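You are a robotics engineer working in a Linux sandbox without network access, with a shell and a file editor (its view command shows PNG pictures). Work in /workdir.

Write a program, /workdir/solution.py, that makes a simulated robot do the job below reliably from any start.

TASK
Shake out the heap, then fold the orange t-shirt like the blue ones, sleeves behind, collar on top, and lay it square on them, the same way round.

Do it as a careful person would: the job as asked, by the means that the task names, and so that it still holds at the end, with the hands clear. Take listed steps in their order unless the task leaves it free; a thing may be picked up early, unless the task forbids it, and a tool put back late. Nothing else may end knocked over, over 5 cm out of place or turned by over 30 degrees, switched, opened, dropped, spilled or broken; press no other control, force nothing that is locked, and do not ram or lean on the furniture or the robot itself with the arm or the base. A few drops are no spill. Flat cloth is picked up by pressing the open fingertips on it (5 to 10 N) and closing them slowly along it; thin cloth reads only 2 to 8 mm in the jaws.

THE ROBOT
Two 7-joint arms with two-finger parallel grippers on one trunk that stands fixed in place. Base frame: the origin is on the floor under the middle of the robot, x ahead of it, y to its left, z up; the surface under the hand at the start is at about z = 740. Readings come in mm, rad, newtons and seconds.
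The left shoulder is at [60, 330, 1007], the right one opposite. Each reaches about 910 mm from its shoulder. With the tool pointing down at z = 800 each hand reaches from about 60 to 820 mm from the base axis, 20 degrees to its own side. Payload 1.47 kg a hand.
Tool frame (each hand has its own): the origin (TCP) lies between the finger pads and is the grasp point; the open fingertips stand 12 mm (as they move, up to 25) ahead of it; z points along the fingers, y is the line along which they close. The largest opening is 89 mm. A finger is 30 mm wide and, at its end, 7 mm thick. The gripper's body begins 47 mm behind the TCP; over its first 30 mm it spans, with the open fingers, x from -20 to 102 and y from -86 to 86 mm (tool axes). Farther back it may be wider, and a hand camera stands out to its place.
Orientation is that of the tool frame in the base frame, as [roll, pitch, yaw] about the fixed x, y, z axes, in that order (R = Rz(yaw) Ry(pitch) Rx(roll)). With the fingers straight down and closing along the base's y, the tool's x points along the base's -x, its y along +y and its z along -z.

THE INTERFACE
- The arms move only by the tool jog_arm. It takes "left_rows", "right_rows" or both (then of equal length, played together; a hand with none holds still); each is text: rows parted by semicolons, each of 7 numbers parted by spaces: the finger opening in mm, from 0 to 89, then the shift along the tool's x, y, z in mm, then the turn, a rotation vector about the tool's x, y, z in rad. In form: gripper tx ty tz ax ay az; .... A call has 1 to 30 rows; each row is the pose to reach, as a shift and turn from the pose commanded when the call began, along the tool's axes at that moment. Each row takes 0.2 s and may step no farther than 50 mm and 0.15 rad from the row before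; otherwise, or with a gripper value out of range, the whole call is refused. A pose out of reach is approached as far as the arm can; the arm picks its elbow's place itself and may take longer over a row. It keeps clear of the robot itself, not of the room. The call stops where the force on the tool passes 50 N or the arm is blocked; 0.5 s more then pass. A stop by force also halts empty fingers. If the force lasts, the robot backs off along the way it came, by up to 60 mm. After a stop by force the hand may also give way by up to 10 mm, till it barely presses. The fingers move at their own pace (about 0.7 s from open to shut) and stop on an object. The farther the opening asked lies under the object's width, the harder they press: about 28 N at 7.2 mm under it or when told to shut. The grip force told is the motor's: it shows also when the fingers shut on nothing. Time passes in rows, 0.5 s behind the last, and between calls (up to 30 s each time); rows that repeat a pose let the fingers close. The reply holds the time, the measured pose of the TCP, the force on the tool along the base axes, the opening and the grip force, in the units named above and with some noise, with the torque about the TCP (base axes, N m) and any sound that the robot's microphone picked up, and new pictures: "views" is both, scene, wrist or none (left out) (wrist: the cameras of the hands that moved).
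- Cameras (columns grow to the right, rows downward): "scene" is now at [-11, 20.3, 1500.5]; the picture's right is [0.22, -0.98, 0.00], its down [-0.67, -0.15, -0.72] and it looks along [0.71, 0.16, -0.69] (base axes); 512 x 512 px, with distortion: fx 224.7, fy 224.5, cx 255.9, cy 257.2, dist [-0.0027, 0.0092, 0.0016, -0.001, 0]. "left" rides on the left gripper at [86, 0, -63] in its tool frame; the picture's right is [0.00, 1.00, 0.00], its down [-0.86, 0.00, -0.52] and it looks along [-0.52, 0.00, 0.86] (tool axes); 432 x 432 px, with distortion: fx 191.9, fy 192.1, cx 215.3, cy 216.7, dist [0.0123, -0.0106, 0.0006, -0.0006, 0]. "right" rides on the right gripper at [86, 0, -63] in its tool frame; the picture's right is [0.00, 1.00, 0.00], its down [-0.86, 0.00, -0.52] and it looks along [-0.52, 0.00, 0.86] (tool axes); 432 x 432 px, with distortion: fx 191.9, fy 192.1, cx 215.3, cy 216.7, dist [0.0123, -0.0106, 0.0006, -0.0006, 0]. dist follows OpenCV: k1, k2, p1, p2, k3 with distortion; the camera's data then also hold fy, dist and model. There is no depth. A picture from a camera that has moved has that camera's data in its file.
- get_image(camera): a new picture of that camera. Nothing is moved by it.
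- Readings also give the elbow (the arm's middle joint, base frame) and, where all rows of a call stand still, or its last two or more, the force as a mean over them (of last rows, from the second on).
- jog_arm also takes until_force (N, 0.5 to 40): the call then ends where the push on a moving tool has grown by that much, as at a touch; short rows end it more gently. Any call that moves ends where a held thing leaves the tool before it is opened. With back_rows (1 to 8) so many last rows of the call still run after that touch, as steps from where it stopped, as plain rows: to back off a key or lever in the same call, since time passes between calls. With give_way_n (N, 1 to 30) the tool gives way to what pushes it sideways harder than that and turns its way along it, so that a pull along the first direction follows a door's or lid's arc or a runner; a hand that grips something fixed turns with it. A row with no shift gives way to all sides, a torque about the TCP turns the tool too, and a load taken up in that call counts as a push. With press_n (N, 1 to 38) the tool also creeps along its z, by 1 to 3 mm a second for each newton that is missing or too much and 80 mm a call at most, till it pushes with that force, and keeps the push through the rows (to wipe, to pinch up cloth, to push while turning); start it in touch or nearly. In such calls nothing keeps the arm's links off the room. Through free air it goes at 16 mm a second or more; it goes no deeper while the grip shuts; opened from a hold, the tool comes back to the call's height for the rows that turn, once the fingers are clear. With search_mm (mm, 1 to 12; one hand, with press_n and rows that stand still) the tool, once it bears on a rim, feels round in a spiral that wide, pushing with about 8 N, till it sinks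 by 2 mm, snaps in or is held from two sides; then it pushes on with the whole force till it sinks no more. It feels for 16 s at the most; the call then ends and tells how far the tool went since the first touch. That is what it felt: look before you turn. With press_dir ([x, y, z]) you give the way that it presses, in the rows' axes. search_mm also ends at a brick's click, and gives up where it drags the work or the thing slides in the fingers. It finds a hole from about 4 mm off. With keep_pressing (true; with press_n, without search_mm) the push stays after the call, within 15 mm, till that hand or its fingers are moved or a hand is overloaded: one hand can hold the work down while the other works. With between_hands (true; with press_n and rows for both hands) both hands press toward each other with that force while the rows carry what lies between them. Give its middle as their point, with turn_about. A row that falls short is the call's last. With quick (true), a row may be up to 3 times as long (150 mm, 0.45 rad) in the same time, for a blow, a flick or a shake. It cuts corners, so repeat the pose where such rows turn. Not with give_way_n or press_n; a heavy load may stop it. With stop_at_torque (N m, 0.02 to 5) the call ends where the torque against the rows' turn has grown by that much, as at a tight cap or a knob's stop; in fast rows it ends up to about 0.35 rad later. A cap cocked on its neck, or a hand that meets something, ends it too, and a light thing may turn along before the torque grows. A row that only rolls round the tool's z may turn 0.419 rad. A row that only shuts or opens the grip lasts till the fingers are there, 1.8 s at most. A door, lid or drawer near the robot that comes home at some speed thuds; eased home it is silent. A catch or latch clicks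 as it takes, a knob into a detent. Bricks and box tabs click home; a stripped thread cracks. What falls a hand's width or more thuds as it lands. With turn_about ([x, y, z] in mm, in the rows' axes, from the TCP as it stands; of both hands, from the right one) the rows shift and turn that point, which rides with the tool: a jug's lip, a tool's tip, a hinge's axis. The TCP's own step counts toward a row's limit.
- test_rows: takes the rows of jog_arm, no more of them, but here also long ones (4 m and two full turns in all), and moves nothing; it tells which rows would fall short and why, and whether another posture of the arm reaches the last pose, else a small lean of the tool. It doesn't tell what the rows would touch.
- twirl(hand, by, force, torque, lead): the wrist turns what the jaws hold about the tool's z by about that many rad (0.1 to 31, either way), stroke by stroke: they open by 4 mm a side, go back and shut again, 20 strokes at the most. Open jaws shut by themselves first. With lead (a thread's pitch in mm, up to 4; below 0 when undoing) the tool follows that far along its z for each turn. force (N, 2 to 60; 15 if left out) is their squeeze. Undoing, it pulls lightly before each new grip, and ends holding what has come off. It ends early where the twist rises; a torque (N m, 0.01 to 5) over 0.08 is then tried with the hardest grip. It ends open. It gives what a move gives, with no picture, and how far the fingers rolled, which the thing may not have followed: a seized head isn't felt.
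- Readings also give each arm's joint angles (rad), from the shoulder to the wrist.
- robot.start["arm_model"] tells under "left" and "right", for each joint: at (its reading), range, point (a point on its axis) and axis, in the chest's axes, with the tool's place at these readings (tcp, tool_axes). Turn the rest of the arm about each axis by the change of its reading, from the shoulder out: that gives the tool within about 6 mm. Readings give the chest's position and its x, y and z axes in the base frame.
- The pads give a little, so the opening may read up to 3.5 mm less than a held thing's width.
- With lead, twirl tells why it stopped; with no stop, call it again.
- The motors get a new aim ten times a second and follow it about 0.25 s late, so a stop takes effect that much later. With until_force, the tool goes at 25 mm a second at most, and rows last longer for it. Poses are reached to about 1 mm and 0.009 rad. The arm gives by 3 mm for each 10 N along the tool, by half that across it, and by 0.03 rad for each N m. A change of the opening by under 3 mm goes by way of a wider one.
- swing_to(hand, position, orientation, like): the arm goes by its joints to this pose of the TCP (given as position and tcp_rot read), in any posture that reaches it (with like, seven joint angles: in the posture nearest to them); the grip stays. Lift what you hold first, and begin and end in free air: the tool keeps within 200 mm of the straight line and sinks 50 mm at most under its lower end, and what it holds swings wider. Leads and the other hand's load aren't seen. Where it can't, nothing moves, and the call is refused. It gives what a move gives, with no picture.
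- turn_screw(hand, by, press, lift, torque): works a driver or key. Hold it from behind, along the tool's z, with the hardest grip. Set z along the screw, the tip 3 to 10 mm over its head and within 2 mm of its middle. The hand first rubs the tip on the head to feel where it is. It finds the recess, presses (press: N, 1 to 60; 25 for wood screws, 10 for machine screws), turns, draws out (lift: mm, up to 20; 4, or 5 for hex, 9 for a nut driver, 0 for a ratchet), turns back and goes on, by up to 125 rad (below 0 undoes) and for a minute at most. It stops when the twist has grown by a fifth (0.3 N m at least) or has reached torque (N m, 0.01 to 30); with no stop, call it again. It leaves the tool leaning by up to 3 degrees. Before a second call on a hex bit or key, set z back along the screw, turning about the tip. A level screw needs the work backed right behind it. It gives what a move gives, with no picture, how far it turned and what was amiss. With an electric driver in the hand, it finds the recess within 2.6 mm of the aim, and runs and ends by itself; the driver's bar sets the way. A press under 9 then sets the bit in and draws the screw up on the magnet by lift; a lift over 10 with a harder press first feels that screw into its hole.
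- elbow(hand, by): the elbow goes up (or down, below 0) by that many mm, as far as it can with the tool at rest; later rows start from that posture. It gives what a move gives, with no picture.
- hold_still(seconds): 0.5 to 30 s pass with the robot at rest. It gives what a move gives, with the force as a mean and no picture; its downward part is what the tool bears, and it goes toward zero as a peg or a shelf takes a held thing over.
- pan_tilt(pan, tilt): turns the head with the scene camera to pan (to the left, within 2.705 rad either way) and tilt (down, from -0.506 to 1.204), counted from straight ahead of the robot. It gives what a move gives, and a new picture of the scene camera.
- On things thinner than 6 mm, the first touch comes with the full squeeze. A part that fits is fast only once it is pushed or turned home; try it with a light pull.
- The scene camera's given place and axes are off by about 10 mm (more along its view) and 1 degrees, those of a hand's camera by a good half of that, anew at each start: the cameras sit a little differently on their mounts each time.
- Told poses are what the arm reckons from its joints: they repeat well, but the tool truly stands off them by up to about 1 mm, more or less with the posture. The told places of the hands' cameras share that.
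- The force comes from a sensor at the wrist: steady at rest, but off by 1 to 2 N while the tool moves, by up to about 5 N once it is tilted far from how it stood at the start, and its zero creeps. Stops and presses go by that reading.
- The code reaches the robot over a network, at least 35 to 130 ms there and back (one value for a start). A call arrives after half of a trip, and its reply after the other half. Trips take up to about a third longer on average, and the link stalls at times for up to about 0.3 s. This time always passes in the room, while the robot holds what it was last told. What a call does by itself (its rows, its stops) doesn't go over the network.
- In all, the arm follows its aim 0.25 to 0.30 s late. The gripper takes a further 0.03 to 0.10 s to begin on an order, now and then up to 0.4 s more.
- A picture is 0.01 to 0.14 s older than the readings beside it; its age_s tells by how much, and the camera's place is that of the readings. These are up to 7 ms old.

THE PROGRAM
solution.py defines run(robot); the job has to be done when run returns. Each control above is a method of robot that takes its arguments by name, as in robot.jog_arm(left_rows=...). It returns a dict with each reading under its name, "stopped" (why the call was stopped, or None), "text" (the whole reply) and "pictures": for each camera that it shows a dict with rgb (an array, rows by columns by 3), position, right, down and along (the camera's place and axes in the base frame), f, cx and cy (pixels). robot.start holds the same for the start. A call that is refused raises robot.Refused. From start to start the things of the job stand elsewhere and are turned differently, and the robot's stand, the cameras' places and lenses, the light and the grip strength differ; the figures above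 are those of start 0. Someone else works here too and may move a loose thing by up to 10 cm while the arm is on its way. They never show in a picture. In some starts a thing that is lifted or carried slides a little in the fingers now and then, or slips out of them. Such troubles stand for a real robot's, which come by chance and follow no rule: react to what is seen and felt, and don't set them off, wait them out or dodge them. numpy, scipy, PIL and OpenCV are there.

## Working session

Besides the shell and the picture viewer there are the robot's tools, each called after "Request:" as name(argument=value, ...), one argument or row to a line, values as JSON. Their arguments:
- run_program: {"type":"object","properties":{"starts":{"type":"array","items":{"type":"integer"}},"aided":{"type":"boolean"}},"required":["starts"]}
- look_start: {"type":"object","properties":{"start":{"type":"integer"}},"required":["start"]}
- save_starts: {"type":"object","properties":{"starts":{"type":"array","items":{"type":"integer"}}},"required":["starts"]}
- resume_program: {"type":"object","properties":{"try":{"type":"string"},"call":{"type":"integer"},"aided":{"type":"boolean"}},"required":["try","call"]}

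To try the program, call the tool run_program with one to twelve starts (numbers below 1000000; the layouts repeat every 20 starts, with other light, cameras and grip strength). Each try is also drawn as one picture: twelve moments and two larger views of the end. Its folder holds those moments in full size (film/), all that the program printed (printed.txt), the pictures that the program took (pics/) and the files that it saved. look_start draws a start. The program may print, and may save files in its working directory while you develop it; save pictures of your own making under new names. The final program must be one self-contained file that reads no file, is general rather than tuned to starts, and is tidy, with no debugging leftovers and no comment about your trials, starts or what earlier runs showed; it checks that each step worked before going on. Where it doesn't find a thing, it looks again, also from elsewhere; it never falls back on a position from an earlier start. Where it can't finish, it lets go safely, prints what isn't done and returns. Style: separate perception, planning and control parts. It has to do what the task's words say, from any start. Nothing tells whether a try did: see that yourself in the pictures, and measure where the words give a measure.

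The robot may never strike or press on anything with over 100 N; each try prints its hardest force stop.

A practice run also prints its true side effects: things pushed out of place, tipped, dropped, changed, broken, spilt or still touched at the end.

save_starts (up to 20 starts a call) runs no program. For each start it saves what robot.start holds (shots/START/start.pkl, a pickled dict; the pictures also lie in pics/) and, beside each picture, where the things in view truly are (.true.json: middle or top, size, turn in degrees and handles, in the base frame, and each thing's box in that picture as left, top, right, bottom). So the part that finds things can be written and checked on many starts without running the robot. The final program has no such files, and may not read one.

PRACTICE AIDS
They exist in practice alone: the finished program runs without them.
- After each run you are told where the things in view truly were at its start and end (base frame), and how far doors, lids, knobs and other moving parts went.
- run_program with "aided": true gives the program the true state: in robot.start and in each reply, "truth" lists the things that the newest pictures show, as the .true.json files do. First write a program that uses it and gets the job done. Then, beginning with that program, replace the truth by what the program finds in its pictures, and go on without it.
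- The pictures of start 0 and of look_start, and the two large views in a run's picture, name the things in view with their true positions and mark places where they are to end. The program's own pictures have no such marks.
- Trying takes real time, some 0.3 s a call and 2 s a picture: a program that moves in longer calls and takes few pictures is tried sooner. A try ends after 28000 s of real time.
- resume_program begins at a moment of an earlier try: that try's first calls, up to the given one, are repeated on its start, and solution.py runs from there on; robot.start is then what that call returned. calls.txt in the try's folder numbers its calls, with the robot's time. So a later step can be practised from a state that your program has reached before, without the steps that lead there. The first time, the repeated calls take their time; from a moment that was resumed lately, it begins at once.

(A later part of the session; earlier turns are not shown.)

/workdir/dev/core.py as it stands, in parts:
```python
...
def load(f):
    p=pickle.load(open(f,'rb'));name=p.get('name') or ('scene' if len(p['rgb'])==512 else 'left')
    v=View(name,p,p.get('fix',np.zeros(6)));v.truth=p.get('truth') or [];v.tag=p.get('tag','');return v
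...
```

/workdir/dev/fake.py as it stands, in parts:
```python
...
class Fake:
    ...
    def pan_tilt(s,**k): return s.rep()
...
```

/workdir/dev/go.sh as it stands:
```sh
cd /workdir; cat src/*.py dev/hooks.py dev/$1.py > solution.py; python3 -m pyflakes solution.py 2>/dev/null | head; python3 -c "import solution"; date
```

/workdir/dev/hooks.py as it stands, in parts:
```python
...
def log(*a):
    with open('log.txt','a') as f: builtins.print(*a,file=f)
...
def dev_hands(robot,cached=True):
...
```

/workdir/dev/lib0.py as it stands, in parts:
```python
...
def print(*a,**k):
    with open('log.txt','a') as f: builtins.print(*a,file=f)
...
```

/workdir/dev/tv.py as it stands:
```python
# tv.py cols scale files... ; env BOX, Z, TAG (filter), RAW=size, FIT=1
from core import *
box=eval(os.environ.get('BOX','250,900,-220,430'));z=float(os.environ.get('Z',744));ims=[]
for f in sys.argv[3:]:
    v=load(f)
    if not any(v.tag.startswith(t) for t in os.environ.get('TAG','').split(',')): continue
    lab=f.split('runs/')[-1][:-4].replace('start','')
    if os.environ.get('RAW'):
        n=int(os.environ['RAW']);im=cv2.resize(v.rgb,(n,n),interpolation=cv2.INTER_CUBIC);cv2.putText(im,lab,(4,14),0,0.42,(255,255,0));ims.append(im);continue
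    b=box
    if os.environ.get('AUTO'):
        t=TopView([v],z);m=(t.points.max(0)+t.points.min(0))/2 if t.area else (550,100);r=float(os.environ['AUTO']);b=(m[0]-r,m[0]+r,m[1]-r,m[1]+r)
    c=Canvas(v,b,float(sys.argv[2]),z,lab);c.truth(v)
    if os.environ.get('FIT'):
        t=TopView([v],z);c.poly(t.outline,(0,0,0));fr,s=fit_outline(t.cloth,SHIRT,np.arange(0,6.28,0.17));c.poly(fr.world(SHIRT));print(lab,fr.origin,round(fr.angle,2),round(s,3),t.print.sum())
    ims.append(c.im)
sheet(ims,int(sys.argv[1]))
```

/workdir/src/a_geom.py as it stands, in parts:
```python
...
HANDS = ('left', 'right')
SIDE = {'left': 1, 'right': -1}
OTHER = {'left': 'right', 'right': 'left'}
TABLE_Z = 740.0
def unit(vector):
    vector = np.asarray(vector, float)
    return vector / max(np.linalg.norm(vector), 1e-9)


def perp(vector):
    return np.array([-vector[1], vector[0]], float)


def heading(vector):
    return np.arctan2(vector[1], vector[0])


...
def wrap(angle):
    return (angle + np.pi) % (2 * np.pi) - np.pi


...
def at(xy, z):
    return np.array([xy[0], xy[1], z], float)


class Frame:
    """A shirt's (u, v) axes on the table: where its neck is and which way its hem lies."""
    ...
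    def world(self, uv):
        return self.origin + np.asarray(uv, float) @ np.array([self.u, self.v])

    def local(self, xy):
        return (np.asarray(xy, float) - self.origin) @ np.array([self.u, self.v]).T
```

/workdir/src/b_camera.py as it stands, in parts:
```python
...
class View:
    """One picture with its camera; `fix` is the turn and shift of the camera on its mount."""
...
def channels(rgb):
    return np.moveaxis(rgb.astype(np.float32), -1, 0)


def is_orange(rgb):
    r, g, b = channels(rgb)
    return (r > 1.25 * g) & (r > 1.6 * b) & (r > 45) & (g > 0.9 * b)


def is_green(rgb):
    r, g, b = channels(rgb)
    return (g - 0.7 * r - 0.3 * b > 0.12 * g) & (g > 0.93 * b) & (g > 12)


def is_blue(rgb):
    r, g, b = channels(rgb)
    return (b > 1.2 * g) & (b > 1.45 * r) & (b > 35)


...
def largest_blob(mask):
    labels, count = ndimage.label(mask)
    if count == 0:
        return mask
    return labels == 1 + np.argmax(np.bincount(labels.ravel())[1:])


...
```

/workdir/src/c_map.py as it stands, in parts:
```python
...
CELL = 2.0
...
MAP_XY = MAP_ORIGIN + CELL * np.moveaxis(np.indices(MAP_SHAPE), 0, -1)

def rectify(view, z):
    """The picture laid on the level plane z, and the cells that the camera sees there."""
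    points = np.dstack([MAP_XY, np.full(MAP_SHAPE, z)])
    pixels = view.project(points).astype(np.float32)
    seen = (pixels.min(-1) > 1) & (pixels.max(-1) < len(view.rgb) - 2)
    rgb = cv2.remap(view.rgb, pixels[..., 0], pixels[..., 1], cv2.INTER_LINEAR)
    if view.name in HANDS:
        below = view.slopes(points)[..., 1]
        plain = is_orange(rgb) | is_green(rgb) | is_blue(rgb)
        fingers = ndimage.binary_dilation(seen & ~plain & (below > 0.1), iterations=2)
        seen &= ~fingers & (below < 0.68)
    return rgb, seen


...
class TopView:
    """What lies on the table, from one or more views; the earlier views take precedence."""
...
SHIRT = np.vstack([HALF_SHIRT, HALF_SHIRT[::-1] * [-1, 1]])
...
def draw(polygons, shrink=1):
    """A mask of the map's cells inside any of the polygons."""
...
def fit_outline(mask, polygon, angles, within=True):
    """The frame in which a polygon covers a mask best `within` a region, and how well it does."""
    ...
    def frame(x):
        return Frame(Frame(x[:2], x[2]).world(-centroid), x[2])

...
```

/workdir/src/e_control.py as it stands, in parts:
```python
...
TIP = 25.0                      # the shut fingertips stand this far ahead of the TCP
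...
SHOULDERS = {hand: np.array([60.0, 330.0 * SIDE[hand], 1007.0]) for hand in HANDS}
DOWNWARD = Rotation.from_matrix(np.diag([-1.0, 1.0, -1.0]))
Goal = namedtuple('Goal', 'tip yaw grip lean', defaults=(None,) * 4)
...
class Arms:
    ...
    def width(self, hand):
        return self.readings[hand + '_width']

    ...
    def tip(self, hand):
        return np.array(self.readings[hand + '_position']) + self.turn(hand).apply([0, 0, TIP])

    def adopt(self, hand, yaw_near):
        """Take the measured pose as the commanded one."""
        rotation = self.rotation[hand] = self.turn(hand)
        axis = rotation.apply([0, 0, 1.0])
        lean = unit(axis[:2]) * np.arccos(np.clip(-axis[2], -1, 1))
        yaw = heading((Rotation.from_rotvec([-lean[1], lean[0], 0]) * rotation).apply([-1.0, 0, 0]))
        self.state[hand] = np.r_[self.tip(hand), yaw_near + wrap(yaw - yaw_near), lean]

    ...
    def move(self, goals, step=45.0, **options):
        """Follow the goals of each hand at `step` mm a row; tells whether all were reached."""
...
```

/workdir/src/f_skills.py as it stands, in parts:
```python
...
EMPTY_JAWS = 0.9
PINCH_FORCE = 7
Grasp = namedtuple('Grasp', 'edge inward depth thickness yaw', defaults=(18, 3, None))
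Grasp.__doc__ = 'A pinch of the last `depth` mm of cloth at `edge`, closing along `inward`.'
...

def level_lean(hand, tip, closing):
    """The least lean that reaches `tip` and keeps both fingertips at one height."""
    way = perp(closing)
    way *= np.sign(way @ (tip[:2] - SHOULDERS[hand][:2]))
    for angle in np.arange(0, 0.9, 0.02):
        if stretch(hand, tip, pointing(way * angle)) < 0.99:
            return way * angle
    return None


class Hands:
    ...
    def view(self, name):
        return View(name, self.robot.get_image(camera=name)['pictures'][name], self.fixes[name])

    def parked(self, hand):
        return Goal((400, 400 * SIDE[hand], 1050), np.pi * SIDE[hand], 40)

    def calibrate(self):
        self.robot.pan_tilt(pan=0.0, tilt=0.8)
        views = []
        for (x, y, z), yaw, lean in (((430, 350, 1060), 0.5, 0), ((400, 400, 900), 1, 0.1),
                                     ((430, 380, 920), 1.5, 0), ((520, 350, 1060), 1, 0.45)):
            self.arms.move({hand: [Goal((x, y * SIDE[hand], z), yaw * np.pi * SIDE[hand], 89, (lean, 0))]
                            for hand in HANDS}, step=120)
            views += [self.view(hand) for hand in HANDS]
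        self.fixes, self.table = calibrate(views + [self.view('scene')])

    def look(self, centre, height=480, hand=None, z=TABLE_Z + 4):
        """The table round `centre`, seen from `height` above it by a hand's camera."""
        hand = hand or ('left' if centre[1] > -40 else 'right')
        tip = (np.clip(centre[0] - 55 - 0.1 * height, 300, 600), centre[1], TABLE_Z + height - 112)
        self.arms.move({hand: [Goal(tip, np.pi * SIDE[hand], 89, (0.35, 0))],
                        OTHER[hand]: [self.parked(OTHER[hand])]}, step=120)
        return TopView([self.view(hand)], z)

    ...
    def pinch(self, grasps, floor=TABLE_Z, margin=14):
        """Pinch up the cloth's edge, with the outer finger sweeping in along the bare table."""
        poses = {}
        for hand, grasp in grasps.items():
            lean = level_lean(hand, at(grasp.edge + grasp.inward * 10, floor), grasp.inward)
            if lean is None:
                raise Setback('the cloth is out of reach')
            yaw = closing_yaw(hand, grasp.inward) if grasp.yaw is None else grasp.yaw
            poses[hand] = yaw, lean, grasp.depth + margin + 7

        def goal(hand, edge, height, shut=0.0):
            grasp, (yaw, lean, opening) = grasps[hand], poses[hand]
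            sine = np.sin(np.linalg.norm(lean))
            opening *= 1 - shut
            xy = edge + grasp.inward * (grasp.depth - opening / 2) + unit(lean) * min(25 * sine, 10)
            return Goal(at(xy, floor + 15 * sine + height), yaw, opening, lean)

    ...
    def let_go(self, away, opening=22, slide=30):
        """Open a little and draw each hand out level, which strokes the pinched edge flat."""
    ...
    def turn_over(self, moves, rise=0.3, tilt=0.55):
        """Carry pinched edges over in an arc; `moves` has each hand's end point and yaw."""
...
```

```bash
cd /workdir; cat > src/d_pile.py <<'EOF'
Pile = namedtuple('Pile', 'frame width length top')
Pile.__doc__ = "The top shirt of the pile: `frame` is at its collar edge, with v towards its fold."


def pile_masks(view, z):
    """The blue pile and the white frame of its print, or None if it is not wholly in view."""
    rgb, seen = rectify(view, z)
    blue = largest_blob(ndimage.binary_opening(is_blue(rgb) & seen, iterations=2))
    if blue.sum() * CELL ** 2 < 15000:
        return None
    hull = draw([cv2.convexHull(MAP_XY[blue].astype(np.float32))[:, 0]])
    red = channels(rgb)[0]
    level = (np.median(red[blue]) + np.percentile(red[hull], 97)) / 2
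    white = hull & (red > level) & ~is_orange(rgb)
    shirt = ndimage.binary_fill_holes(ndimage.binary_closing(blue | white, iterations=2))
    patch = largest_blob(ndimage.binary_opening(ndimage.binary_fill_holes(white), iterations=6))
    if not patch.any() or not seen[ndimage.binary_dilation(shirt, iterations=3)].all():
        return None
    return shirt, patch


def pile_height(views):
    """The height of the pile's print, by the parallax between two views of it."""
    level = TABLE_Z + 30
    masks = [pile_masks(view, level) for view in views]
    if any(mask is None for mask in masks):
        return None
    spots = [MAP_XY[mask[1]].mean(0) for mask in masks]
    slopes = [(view.position[:2] - spot) / (view.position[2] - level) for view, spot in zip(views, spots)]
    closing = slopes[0] - slopes[1]
    return level + (spots[1] - spots[0]) @ closing / (closing @ closing)


def find_pile(view, top):
    masks = pile_masks(view, top - 5)
    if masks is None:
        return None
    shirt, patch = MAP_XY[masks[0]], MAP_XY[masks[1]]
    down = np.linalg.eigh(np.cov(patch.T))[1][:, 0]
    down *= np.sign(down @ (patch.mean(0) - shirt.mean(0)))
    axes = Frame((0, 0), heading(down))
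    low, high = np.percentile(axes.local(shirt), [0.1, 99.9], axis=0)
    middle = (axes.local(patch).mean(0)[0] + (low[0] + high[0]) / 2) / 2
    return Pile(Frame(axes.world((middle, low[1])), axes.angle), *(high - low), top)


EOF
cd dev; python3 - <<'EOF'
from core import *
for s in (12,3,9):
    P=[(n,pickle.load(open(f'../runs/009_start{s}/{f}.pkl','rb'))) for n,f in [(h,f'cal{k}_{h}') for k in range(4) for h in HANDS]+[('scene','cal_scene')]]
    fx,_=calibrate([View(n,p) for n,p in P]);V=[View(n,p,fx[n]) for n,p in P]
    t=[t for t in P[-1][1]['truth'] if 'folded' in t['name']][0];print(t['centre'],t['yaw']+90)
    print([pile_height([V[a],V[b]]) for a,b in ((1,7),(1,8),(7,8))])
    for i in (1,7,8):
        p=find_pile(V[i],778)
        if p: print(i,p.frame.world((0,p.length/2)),round(np.degrees(wrap(p.frame.angle+np.pi)),1),round(p.width),round(p.length))
EOF
```

```text
[468.0, -341.0, 771.0] 6.0
[None, np.float64(778.4255441535138), None]
1 [ 465.9 -340.2] 5.4 208 229
8 [ 462.8 -336.5] 5.4 222 240
[610.0, -345.0, 771.0] 28.0
[None, np.float64(783.4349077567044), None]
1 [ 606.1 -344.7] 27.5 212 230
8 [ 604.1 -344.9] 26.7 224 235
[629.0, -395.0, 771.0] -14.0
[np.float64(778.3673427055613), np.float64(779.1492632196414), np.float64(778.5945359718492)]
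1 [ 620.5 -393.9] -15.9 207 231
7 [ 623.4 -393.6] -14.6 205 229
8 [ 617.2 -387.7] -15.1 211 244
```

```bash
cd /workdir; python3 - <<'EOF'
s=open('src/c_map.py').read()
a=s.index("    if view.name in HANDS:\n        below");b=s.index("    return rgb, seen")
s=s[:a]+'''    if view.name in HANDS:
        seen &= cv2.remap(gripper_mask(view), pixels[..., 0], pixels[..., 1], cv2.INTER_NEAREST) == 0
'''+s[b:]
s=s.replace('''def rectify(view, z):''','''def gripper_mask(view):
    """The pixels of a hand camera that its own gripper may hide."""
    below = (np.indices(view.rgb.shape[:2])[0] - view.centre[1]) / view.focal[1]
    plain = is_orange(view.rgb) | is_green(view.rgb) | is_blue(view.rgb)
    other = ndimage.binary_opening(~plain & (below > 0.1), iterations=2)
    mask = ndimage.binary_propagation(below > 0.7, mask=other | (below > 0.7))
    return ndimage.binary_dilation(mask, iterations=3).astype(np.uint8)


def rectify(view, z):''')
open('src/c_map.py','w').write(s)
s=open('src/f_skills.py').read()
s=s.replace('''    def calibrate(self):''','''    def park(self, *hands):
        """Take hands out of the way, and bring arms that have wandered back to elbow-up."""
        self.arms.move({hand: [self.parked(hand)] for hand in hands}, step=120)
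        for hand in hands:
            if np.abs(np.array(self.arms.readings[hand + '_joint angles']) - ELBOW_UP).max() > 0.7:
                self.arms.swing(hand, self.parked(hand), ELBOW_UP)

    def calibrate(self):''')
s=s.replace('''        self.arms.move({hand: [Goal(tip, np.pi * SIDE[hand], 89, (0.35, 0))],
                        OTHER[hand]: [self.parked(OTHER[hand])]}, step=120)
        return TopView([self.view(hand)], z)''','''        self.park(*HANDS)
        self.arms.move({hand: [Goal(tip, np.pi * SIDE[hand], 89, (0.35, 0))]}, step=120)
        return self.view(hand)''').replace(", hand=None, z=TABLE_Z + 4):",", hand=None):")
s=s.replace("PINCH_FORCE = 7","PINCH_FORCE = 7\nELBOW_UP = [-0.2, -0.5, 0.0, 2.2, 0.0, 1.4, -0.2]")
open('src/f_skills.py','w').write(s)
s=open('src/e_control.py').read()
s=s.rstrip()+'''

    def swing(self, hand, goal, like):
        """Go by the joints to an upright pose, in the posture nearest to `like`."""
        rotation = Rotation.from_euler('z', goal.yaw) * DOWNWARD
        try:
            self.readings.update(self.robot.swing_to(
                hand=hand, position=(goal.tip - rotation.apply([0, 0, TIP])).tolist(),
                orientation=rotation.as_euler('xyz').tolist(), like=like))
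        except self.robot.Refused:
            return
        self.adopt(hand, goal.yaw)


'''
open('src/e_control.py','w').write(s)
EOF
cat > dev/e15.py <<'EOF'
def side(H,hand,fr,top,line):
    s=SIDE[hand];A=H.arms
    L=fr.local(top.outline)*[s,1];L=L[L[:,0]>190]
    a=L[np.argmax(L@[0.8,-0.6])];b=L[np.argmax(L@[0.5,0.85])];log('cuff',a,b)
    n=unit(fr.world(perp(b-a)*[s,1])-fr.origin);n*=-np.sign(n@fr.u*s)
    e=H.pinch({hand:Grasp(fr.world((a+unit(b-a)*28)*[s,1]),n,18)})[hand]
    p=fr.local(e+n*18);p[0]=2*s*line-p[0]
    n2=n-2*(n@fr.u)*fr.u
    H.turn_over({hand:(at(fr.world(p),TABLE_Z+28),A.state[hand][3]+wrap(heading(-n2)-heading(n)))},tilt=0.5,rise=0.35)
    H.view(hand)
    H.let_go({hand:-n2},opening=18)
    A.move({hand:[Goal(A.state[hand][:3]+[0,0,80])]},step=100)
def get_pile(H):
    V=[H.look((550,-380+d),480,'right') for d in (-90,90)]
    z=pile_height(V);p=find_pile(H.look(find_pile(V[0],z).frame.world((0,120)),420,'right'),z)
    log('pile',p.frame.origin,p.frame.angle,p[1:]);return p
def carry(H,pile,top,fr):
    A=H.arms;L=fr.local(top.points);lo,hi=np.percentile(L,[0.3,99.7],axis=0);log('packet',lo,hi)
    far=L[L[:,1]>hi[1]-50];ul,uh=np.percentile(far[:,0],[0.5,99.5]);D=26
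    U={'left':uh-24,'right':ul+24}
    yaw={'left':0.5*np.pi+fr.angle,'right':-1.5*np.pi+fr.angle}
    A.move({h:[Goal(at(fr.world((U[h]+SIDE[h]*60,hi[1])),950),yaw[h],50,(0,-SIDE[h]*0.25))] for h in HANDS},step=120)
    E=H.pinch({h:Grasp(fr.world((U[h],hi[1])),-fr.v,D,8,yaw[h],0.25) for h in HANDS})
    log('w',[A.width(h) for h in HANDS])
    hang=hi[1]-lo[1]-D+5;mid=(lo[0]+hi[0])/2
    def G(h,f,u,v,z,lean=0): 
        return Goal(at(f.world((u,v)),z),None,None,-f.u*np.sign(u)*0.25+f.v*lean)
    A.move({h:[G(h,fr,U[h],hi[1]-D-a,TABLE_Z+b) for a,b in ((10,40),(90,150),(170,hang),(190,hang+70))] for h in HANDS},step=35)
    H.view('scene')
    pf=Frame(pile.frame.world((0,pile.length/2)),pile.frame.angle+np.pi);half=(hi[1]-lo[1])/2
    turn=wrap(pf.angle-fr.angle)
    A.move({h:[G(h,pf,U[h]-mid,half+5,pile.top+hang+30)._replace(yaw=yaw[h]+turn),G(h,pf,U[h]-mid,half+5,pile.top+hang+28),G(h,pf,U[h]-mid,half+5,pile.top+hang+26)] for h in HANDS},step=35)
    H.view('scene')
    A.move({h:[G(h,pf,U[h]-mid,v,pile.top+z,l) for v,z,l in ((half,hang+3,0),(half-hang*0.45,hang*0.62,0),(-half+D+25,45,0.2),(-half+D,14,0.28))] for h in HANDS},step=25)
    H.view('scene')
    H.let_go({h:-pf.v for h in HANDS},opening=30,slide=40)
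    A.move({h:[Goal(A.state[h][:3]+[40,SIDE[h]*40,120])] for h in HANDS},step=100)
    H.look(pf.origin,380,'right');H.view('scene')
def run(robot):
    H=dev_hands(robot);A=H.arms
    H.robot.pan_tilt(pan=0.0,tilt=0.8)
    A.move({h:[Goal((x,100+SIDE[h]*155,z),SIDE[h]*1.5*np.pi) for x,z in ((400,1260),(440,1200),(820,830),(850,800))] for h in HANDS})
    top=TopView([H.view('scene')]);fr,sc=fit_outline(top.cloth,SHIRT,[0],MAP_XY[...,0]<720)
    L=fr.local(top.outline);fr=Frame(fr.world((0,np.percentile(L[abs(L[:,0])<70,1],4))),fr.angle);log(fr.origin,fr.angle,sc)
    H.turn_over({h:(at(fr.world((SIDE[h]*155,24)),TABLE_Z+18),A.state[h][3]) for h in HANDS},rise=0.3,tilt=0.28)
    H.let_go({h:-fr.v for h in HANDS},opening=18)
    A.move({h:[Goal(A.state[h][:3]+[0,0,80])] for h in HANDS},step=100)
    for h in HANDS:
        top=TopView([H.look(fr.world((0,120)),380,h)]);side(H,h,fr,top,94)
    pile=get_pile(H)
    top=TopView([H.look(fr.world((0,120)),380)],TABLE_Z+12);H.view('scene')
    carry(H,pile,top,fr)
EOF
python3 - <<'EOF'
s=open('/workdir/src/f_skills.py').read()
s=s.replace("'edge inward depth thickness yaw', defaults=(18, 3, None))","'edge inward depth thickness yaw lean', defaults=(18, 3, None, 0.0))")
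s=s.replace("def level_lean(hand, tip, closing):","def level_lean(hand, tip, closing, least=0.0):").replace("np.arange(0, 0.9, 0.02)","np.arange(least, 0.9, 0.02)").replace("floor), grasp.inward)\n","floor), grasp.inward, grasp.lean)\n")
s=s.replace("    way *= np.sign(way @ (tip[:2] - SHOULDERS[hand][:2]))","    way *= np.sign(-way[1] * SIDE[hand] if least else way @ (tip[:2] - SHOULDERS[hand][:2]))")
open('/workdir/src/f_skills.py','w').write(s)
EOF
sh dev/go.sh e15
```

```text
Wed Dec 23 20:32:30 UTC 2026
```

Request:
resume_program(
  try="006_start12",
  call=40,
  aided=true,
)

```text
start 12: the program crashed; ended at 144 s after 45 calls; force stops 1, the hardest at 50 N; side effects: none; picture: runs/017_start12/film.png
truly, at the start (base frame, mm): orange club t-shirt middle [504.0, 93.0, 775.0], its own corners (two of the hem, then the upper outer ends) [[423.0, 98.0, 742.0], [499.0, 116.0, 741.0], [521.0, -5.0, 741.0], [443.0, 166.0, 744.0]], the middle of its top edge [595.0, 40.0, 741.0], 17% lying open; folded club t-shirt middle [468.0, -341.0, 771.0], turned -84.0 degrees; folded club t-shirt middle [478.0, -334.0, 750.0], turned -85.0 degrees
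truly, at the end (base frame, mm): orange club t-shirt middle [579.0, 103.0, 756.0], its own corners (two of the hem, then the upper outer ends) [[472.0, 143.0, 774.0], [746.0, 154.0, 756.0], [516.0, -108.0, 741.0], [501.0, 138.0, 778.0]], the middle of its top edge [454.0, 106.0, 742.0], 40% lying open; folded club t-shirt middle [468.0, -341.0, 771.0], turned -84.0 degrees
Traceback (most recent call last):
  File "solution.py", line 752, in run
    carry(H,pile,top,fr)
    ~~~~~^^^^^^^^^^^^^^^
  File "solution.py", line 723, in carry
    E=H.pinch({h:Grasp(fr.world((U[h],hi[1])),-fr.v,D,8,yaw[h],0.25) for h in HANDS})
  File "solution.py", line 610, in pinch
    raise Setback('the cloth is out of reach')
<run_path>.Setback: the cloth is out of reach
```

```bash
cd /workdir; cat > dev/lg.sh <<'EOF'
# compact log
cut -c1-400 $1/log.txt | grep -v -E '^cal|pic |park/|look/' | sed -E 's/\[[0-9]+s sim//; s/ +/ /g; s/\/run//' | if [ -z "$J" ]; then sed -E 's/ j\[[^]]*\]//g'; else cat; fi | if [ -z "$F" ]; then sed -E 's/ F\[[^]]*\]//g'; else cat; fi | cut -c1-230
EOF
J=1 sh dev/lg.sh runs/017_start12; TAG=look,side,carry RAW=380 python3 dev/tv.py 5 0.9 runs/017_start12/*.pkl
```

```text
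2 72.9] run l:[299, 253, 1234] w2.3 j[ 0.3 -0.5 0. 1.6 0. 2. 1.9] r:[298, -55, 1232] w7.5 j[ 1.1 -0.2 -0.2 1.4 -0. 2. 2.5]
3 77.4] run l:[838, 254, 821] w2.3 j[ 0.1 1. -0.1 0.9 0.1 0.9 1.6] r:[842, -53, 834] w0.0 j[ 0.5 1.1 -0.3 0.9 0.4 0.7 1.7] stops so far: 1, the hardest at 50 N stopped in row 19 (right hand): the force on the tool passed its limit
[450.9 99.5] 0.036920974794238684 0.8772943037974683
5 82.4] turn_over l:[468, 256, 759] w2.3 j[ 0.3 0.1 -0.1 2.7 -0.3 0.1 2. ] r:[480, -55, 757] w0.0 j[ 1.2 0.4 -0.5 2.3 -0. 0.3 2.3] stops so far: 1, the hardest at 50 N
6 84.2] let_go l:[428, 255, 804] w17.7 j[ 0.3 -0.2 -0.1 2.8 -0.3 0.3 2. ] r:[440, -56, 802] w0.0 j[ 1.4 0.1 -0.7 2.5 -0.2 0.4 2.5] stops so far: 1, the hardest at 50 N
7 86.0] run l:[428, 255, 883] w17.7 j[ 0.4 -0.2 -0.2 2.5 -0.1 0.9 1.8] r:[439, -55, 882] w0.0 j[ 1.3 0.1 -0.7 2.1 0.1 0.9 2.2] stops so far: 1, the hardest at 50 N
cuff [211.1 42.9] [190. 124.2]
13 96.7] pinch/side l:[514, 306, 801] w38.7 j[-0.2 0.2 0.2 2.3 -0.1 0.7 -0.1] stops so far: 1, the hardest at 50 N
15 98.1] pinch/side l:[517, 318, 745] w38.7 j[-0.2 0.3 0.2 2.3 -0.1 0.5 -0.1] stops so far: 1, the hardest at 50 N
16 100.1] pinch/side l:[515, 300, 743] w3.6 j[-0.2 0.3 0.2 2.3 -0.1 0.5 -0.1] stops so far: 1, the hardest at 50 N
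17 102.8] turn_over/side l:[517, 91, 767] w3.1 j[ 0.5 0.7 0.2 1.7 -0.5 1.2 1.3] stops so far: 1, the hardest at 50 N
19 104.7] let_go/side l:[528, 53, 812] w18.5 j[ 0.5 0.7 0.2 1.5 -0.5 1.4 1.2] stops so far: 1, the hardest at 50 N
20 105.7] side l:[528, 52, 891] w18.5 j[ 0.2 0.3 0.4 1.8 -0.1 1. 0.9] stops so far: 1, the hardest at 50 N
cuff [225.6 52.8] [201. 145.8]
24 112.0] pinch/side r:[541, -115, 802] w0.0 j[-0.2 0.5 0.7 2. -0.4 0.8 0.4] stops so far: 1, the hardest at 50 N
26 114.2] pinch/side r:[541, -118, 744] w0.0 j[-0.2 0.6 0.6 2. -0.5 0.7 0.5] stops so far: 1, the hardest at 50 N
27 121.0] pinch/side r:[536, -99, 741] w0.0 j[-0.1 0.6 0.6 2. -0.5 0.7 0.5] stops so far: 1, the hardest at 50 N
28 123.8] turn_over/side r:[526, 116, 769] w0.0 j[ 0.7 1.1 0.4 0.9 -0.7 1.5 1.4] stops so far: 1, the hardest at 50 N
30 126.3] let_go/side r:[534, 155, 812] w0.0 j[ 0.7 1. 0.4 0.9 -0.7 1.4 1.4] stops so far: 1, the hardest at 50 N
31 128.1] side r:[534, 155, 893] w0.0 j[ 0.5 0.9 0.6 1. -0.5 1.4 1.2] stops so far: 1, the hardest at 50 N
pile [ 580.4 -325.8] -3.035448010583469 (np.float64(209.2484238920261), np.float64(232.86929214383082), np.float64(771.3456974843839))
packet [-215.7 2.5] [120.5 292. ]
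45 143.7] carry l:[736, 216, 948] w49.9 j[-0.1 0.8 0.4 1. -0. 1.3 -1.4] r:[747, -38, 950] w0.0 j[ 0.1 0.8 0.4 1. -0.1 1.1 1.9] stops so far: 1, the hardest at 50 N
```

View /workdir/pics/a.png

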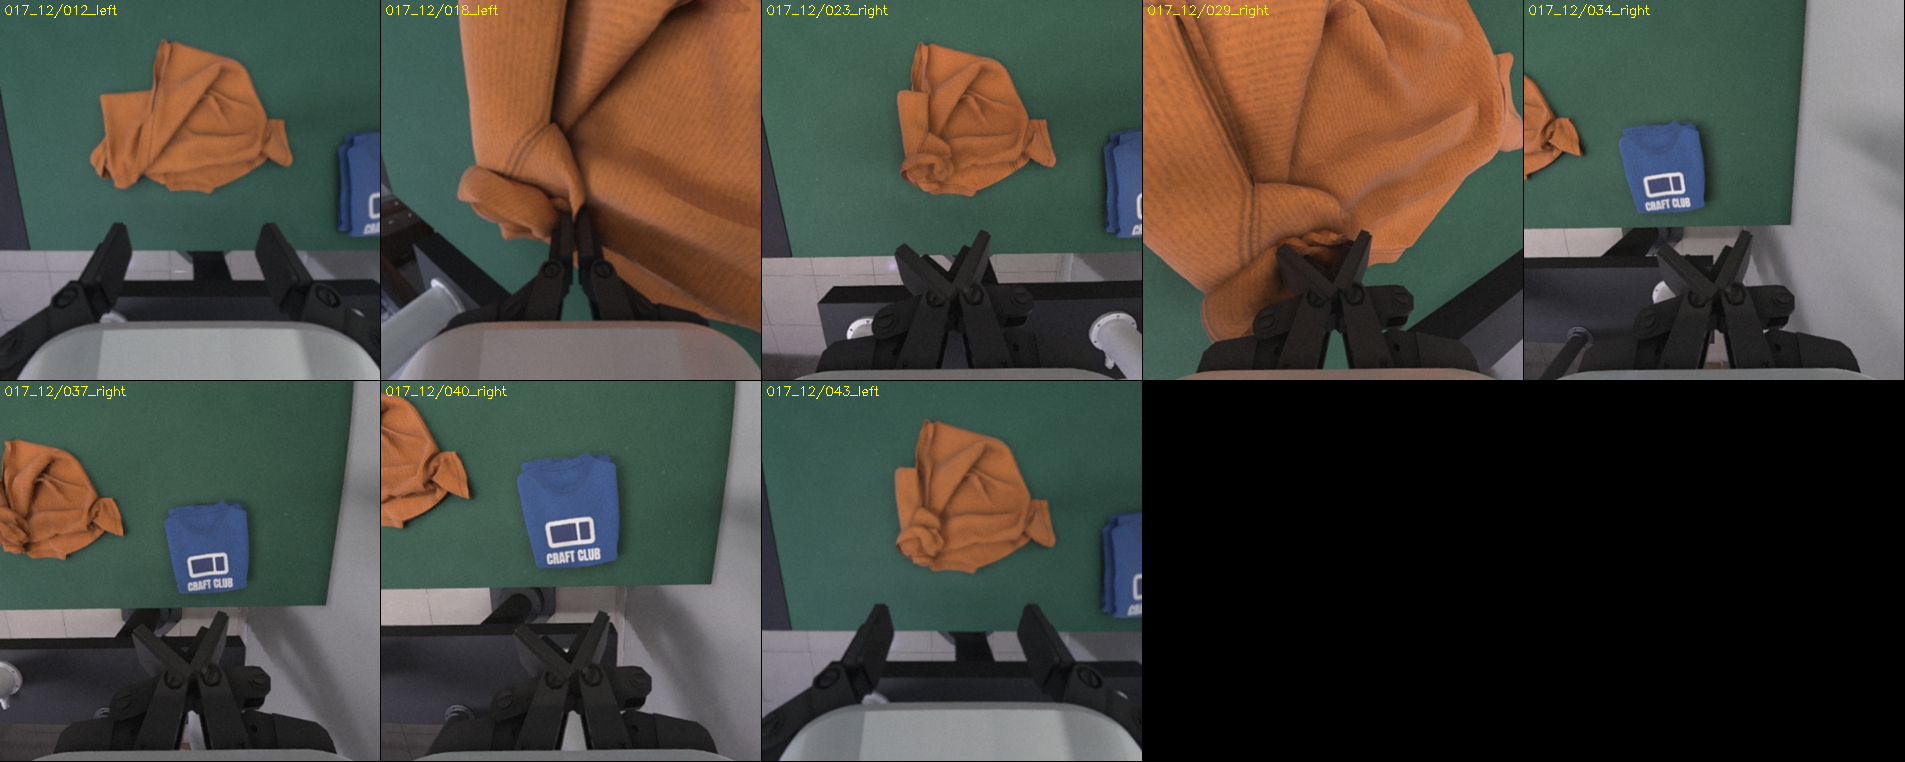

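```bash
cd /workdir; sed -n 3,5p runs/017_start12/log.txt | cut -c1-500; python3 - <<'EOF'
import pickle,cv2,numpy as np
a=pickle.load(open('runs/017_start12/004_scene.pkl','rb'))['rgb'][130:330,140:380]
b=pickle.load(open('runs/015_start12/004_scene.pkl','rb'))['rgb'][130:330,140:380]
c=pickle.load(open('runs/006_start12/pinch_right.pkl','rb'))['rgb'][180:380,116:316]
cv2.imwrite('pics/a.png',cv2.resize(np.hstack([a,b,c]),None,fx=2.6,fy=2.6,interpolation=cv2.INTER_CUBIC)[...,::-1])
EOF
```

```text
3 [38s sim 77.4] run l:[838, 254, 821] w2.3 F[0.7, 0.1, 1.3] j[ 0.1  1.  -0.1  0.9  0.1  0.9  1.6] r:[842, -53, 834] w0.0 F[0.3, 0.7, 1.0] j[ 0.5  1.1 -0.3  0.9  0.4  0.7  1.7] stops so far: 1, the hardest at 50 N stopped in row 19 (right hand): the force on the tool passed its limit at 50 N (the readings are from after the stop); the commanded pose is
4 pic scene run [[835.0, 272.0, 817.0], [869.0, -41.0, 757.0], [514.0, -107.0, 744.0], [497.0, 287.0, 756.0]] [453.0, 104.0, 742.0] 0.73
[450.9  99.5] 0.036920974794238684 0.8772943037974683
```

View /workdir/pics/a.png

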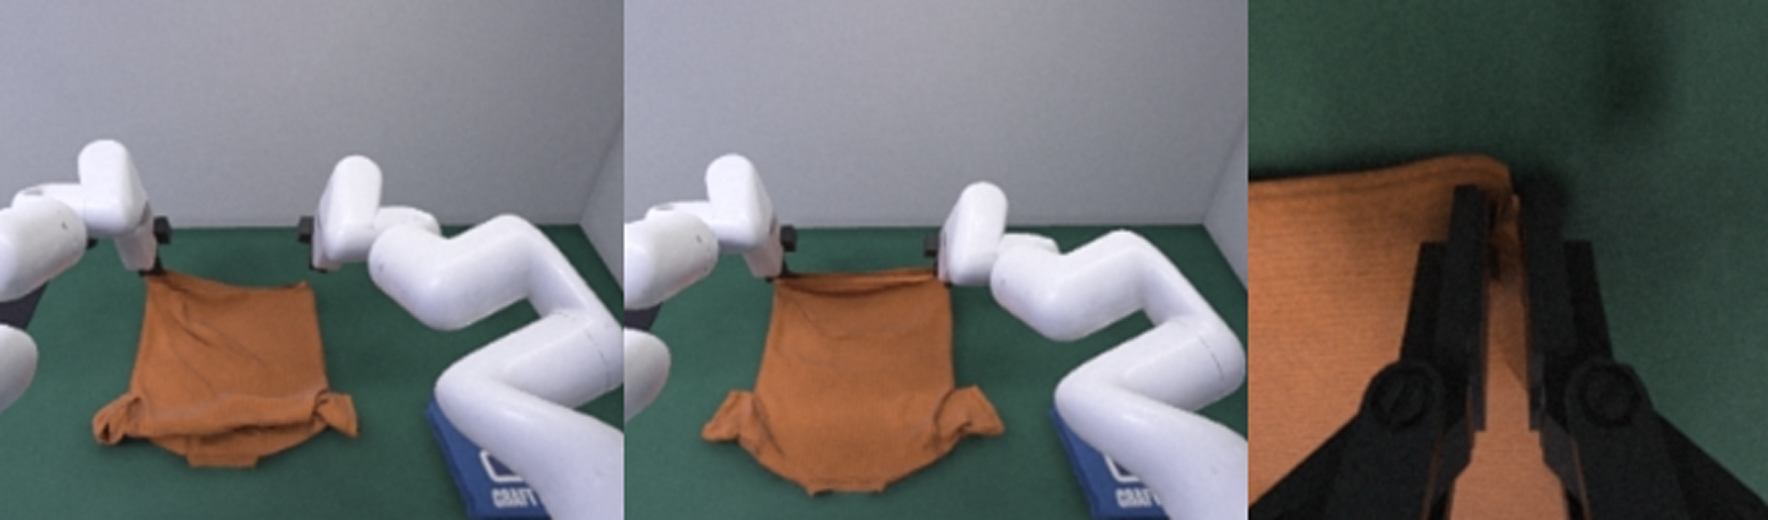

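```bash
cd /workdir; ls; ls dev src runs; wc -l src/*.py dev/*.py
```

```text
dev
pics
runs
shots
solution.py
src
start0
dev:
cal
calib.py
core.py
e1.py
e10.py
e11.py
e12.py
e13.py
e14.py
e15.py
e2.py
e3.py
e4.py
e5.py
e6.py
e7.py
e8.py
e9.py
fake.py
go.sh
hooks.py
kin.py
lg.sh
lib0.py
lib1.py
mont.py
raw.py
t_cal.py
topview.py
tv.py

runs:
002_start0
003_start0
003_start1
003_start8
004_start0
004_start1
004_start12
004_start2
004_start3
004_start5
004_start8
004_start9
005_start12
006_start12
007_start12
008_start12
009_start12
009_start3
009_start9
010_start12
011_start12
012_start12
013_start12
014_start12
015_start12
016_start12
017_start12

src:
a_geom.py
b_camera.py
c_map.py
d_pile.py
e_control.py
f_skills.py
   63 src/a_geom.py
  138 src/b_camera.py
  131 src/c_map.py
   46 src/d_pile.py
  152 src/e_control.py
  130 src/f_skills.py
   68 dev/calib.py
   31 dev/core.py
   19 dev/e1.py
   26 dev/e10.py
   22 dev/e11.py
   24 dev/e12.py
   26 dev/e13.py
   21 dev/e14.py
   52 dev/e15.py
   35 dev/e2.py
   39 dev/e3.py
   19 dev/e4.py
   17 dev/e5.py
   15 dev/e6.py
   29 dev/e7.py
   13 dev/e8.py
   26 dev/e9.py
   30 dev/fake.py
   40 dev/hooks.py
   26 dev/kin.py
   98 dev/lib0.py
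   72 dev/lib1.py
   14 dev/mont.py
   14 dev/raw.py
   24 dev/t_cal.py
   25 dev/topview.py
   17 dev/tv.py
 1502 total
```

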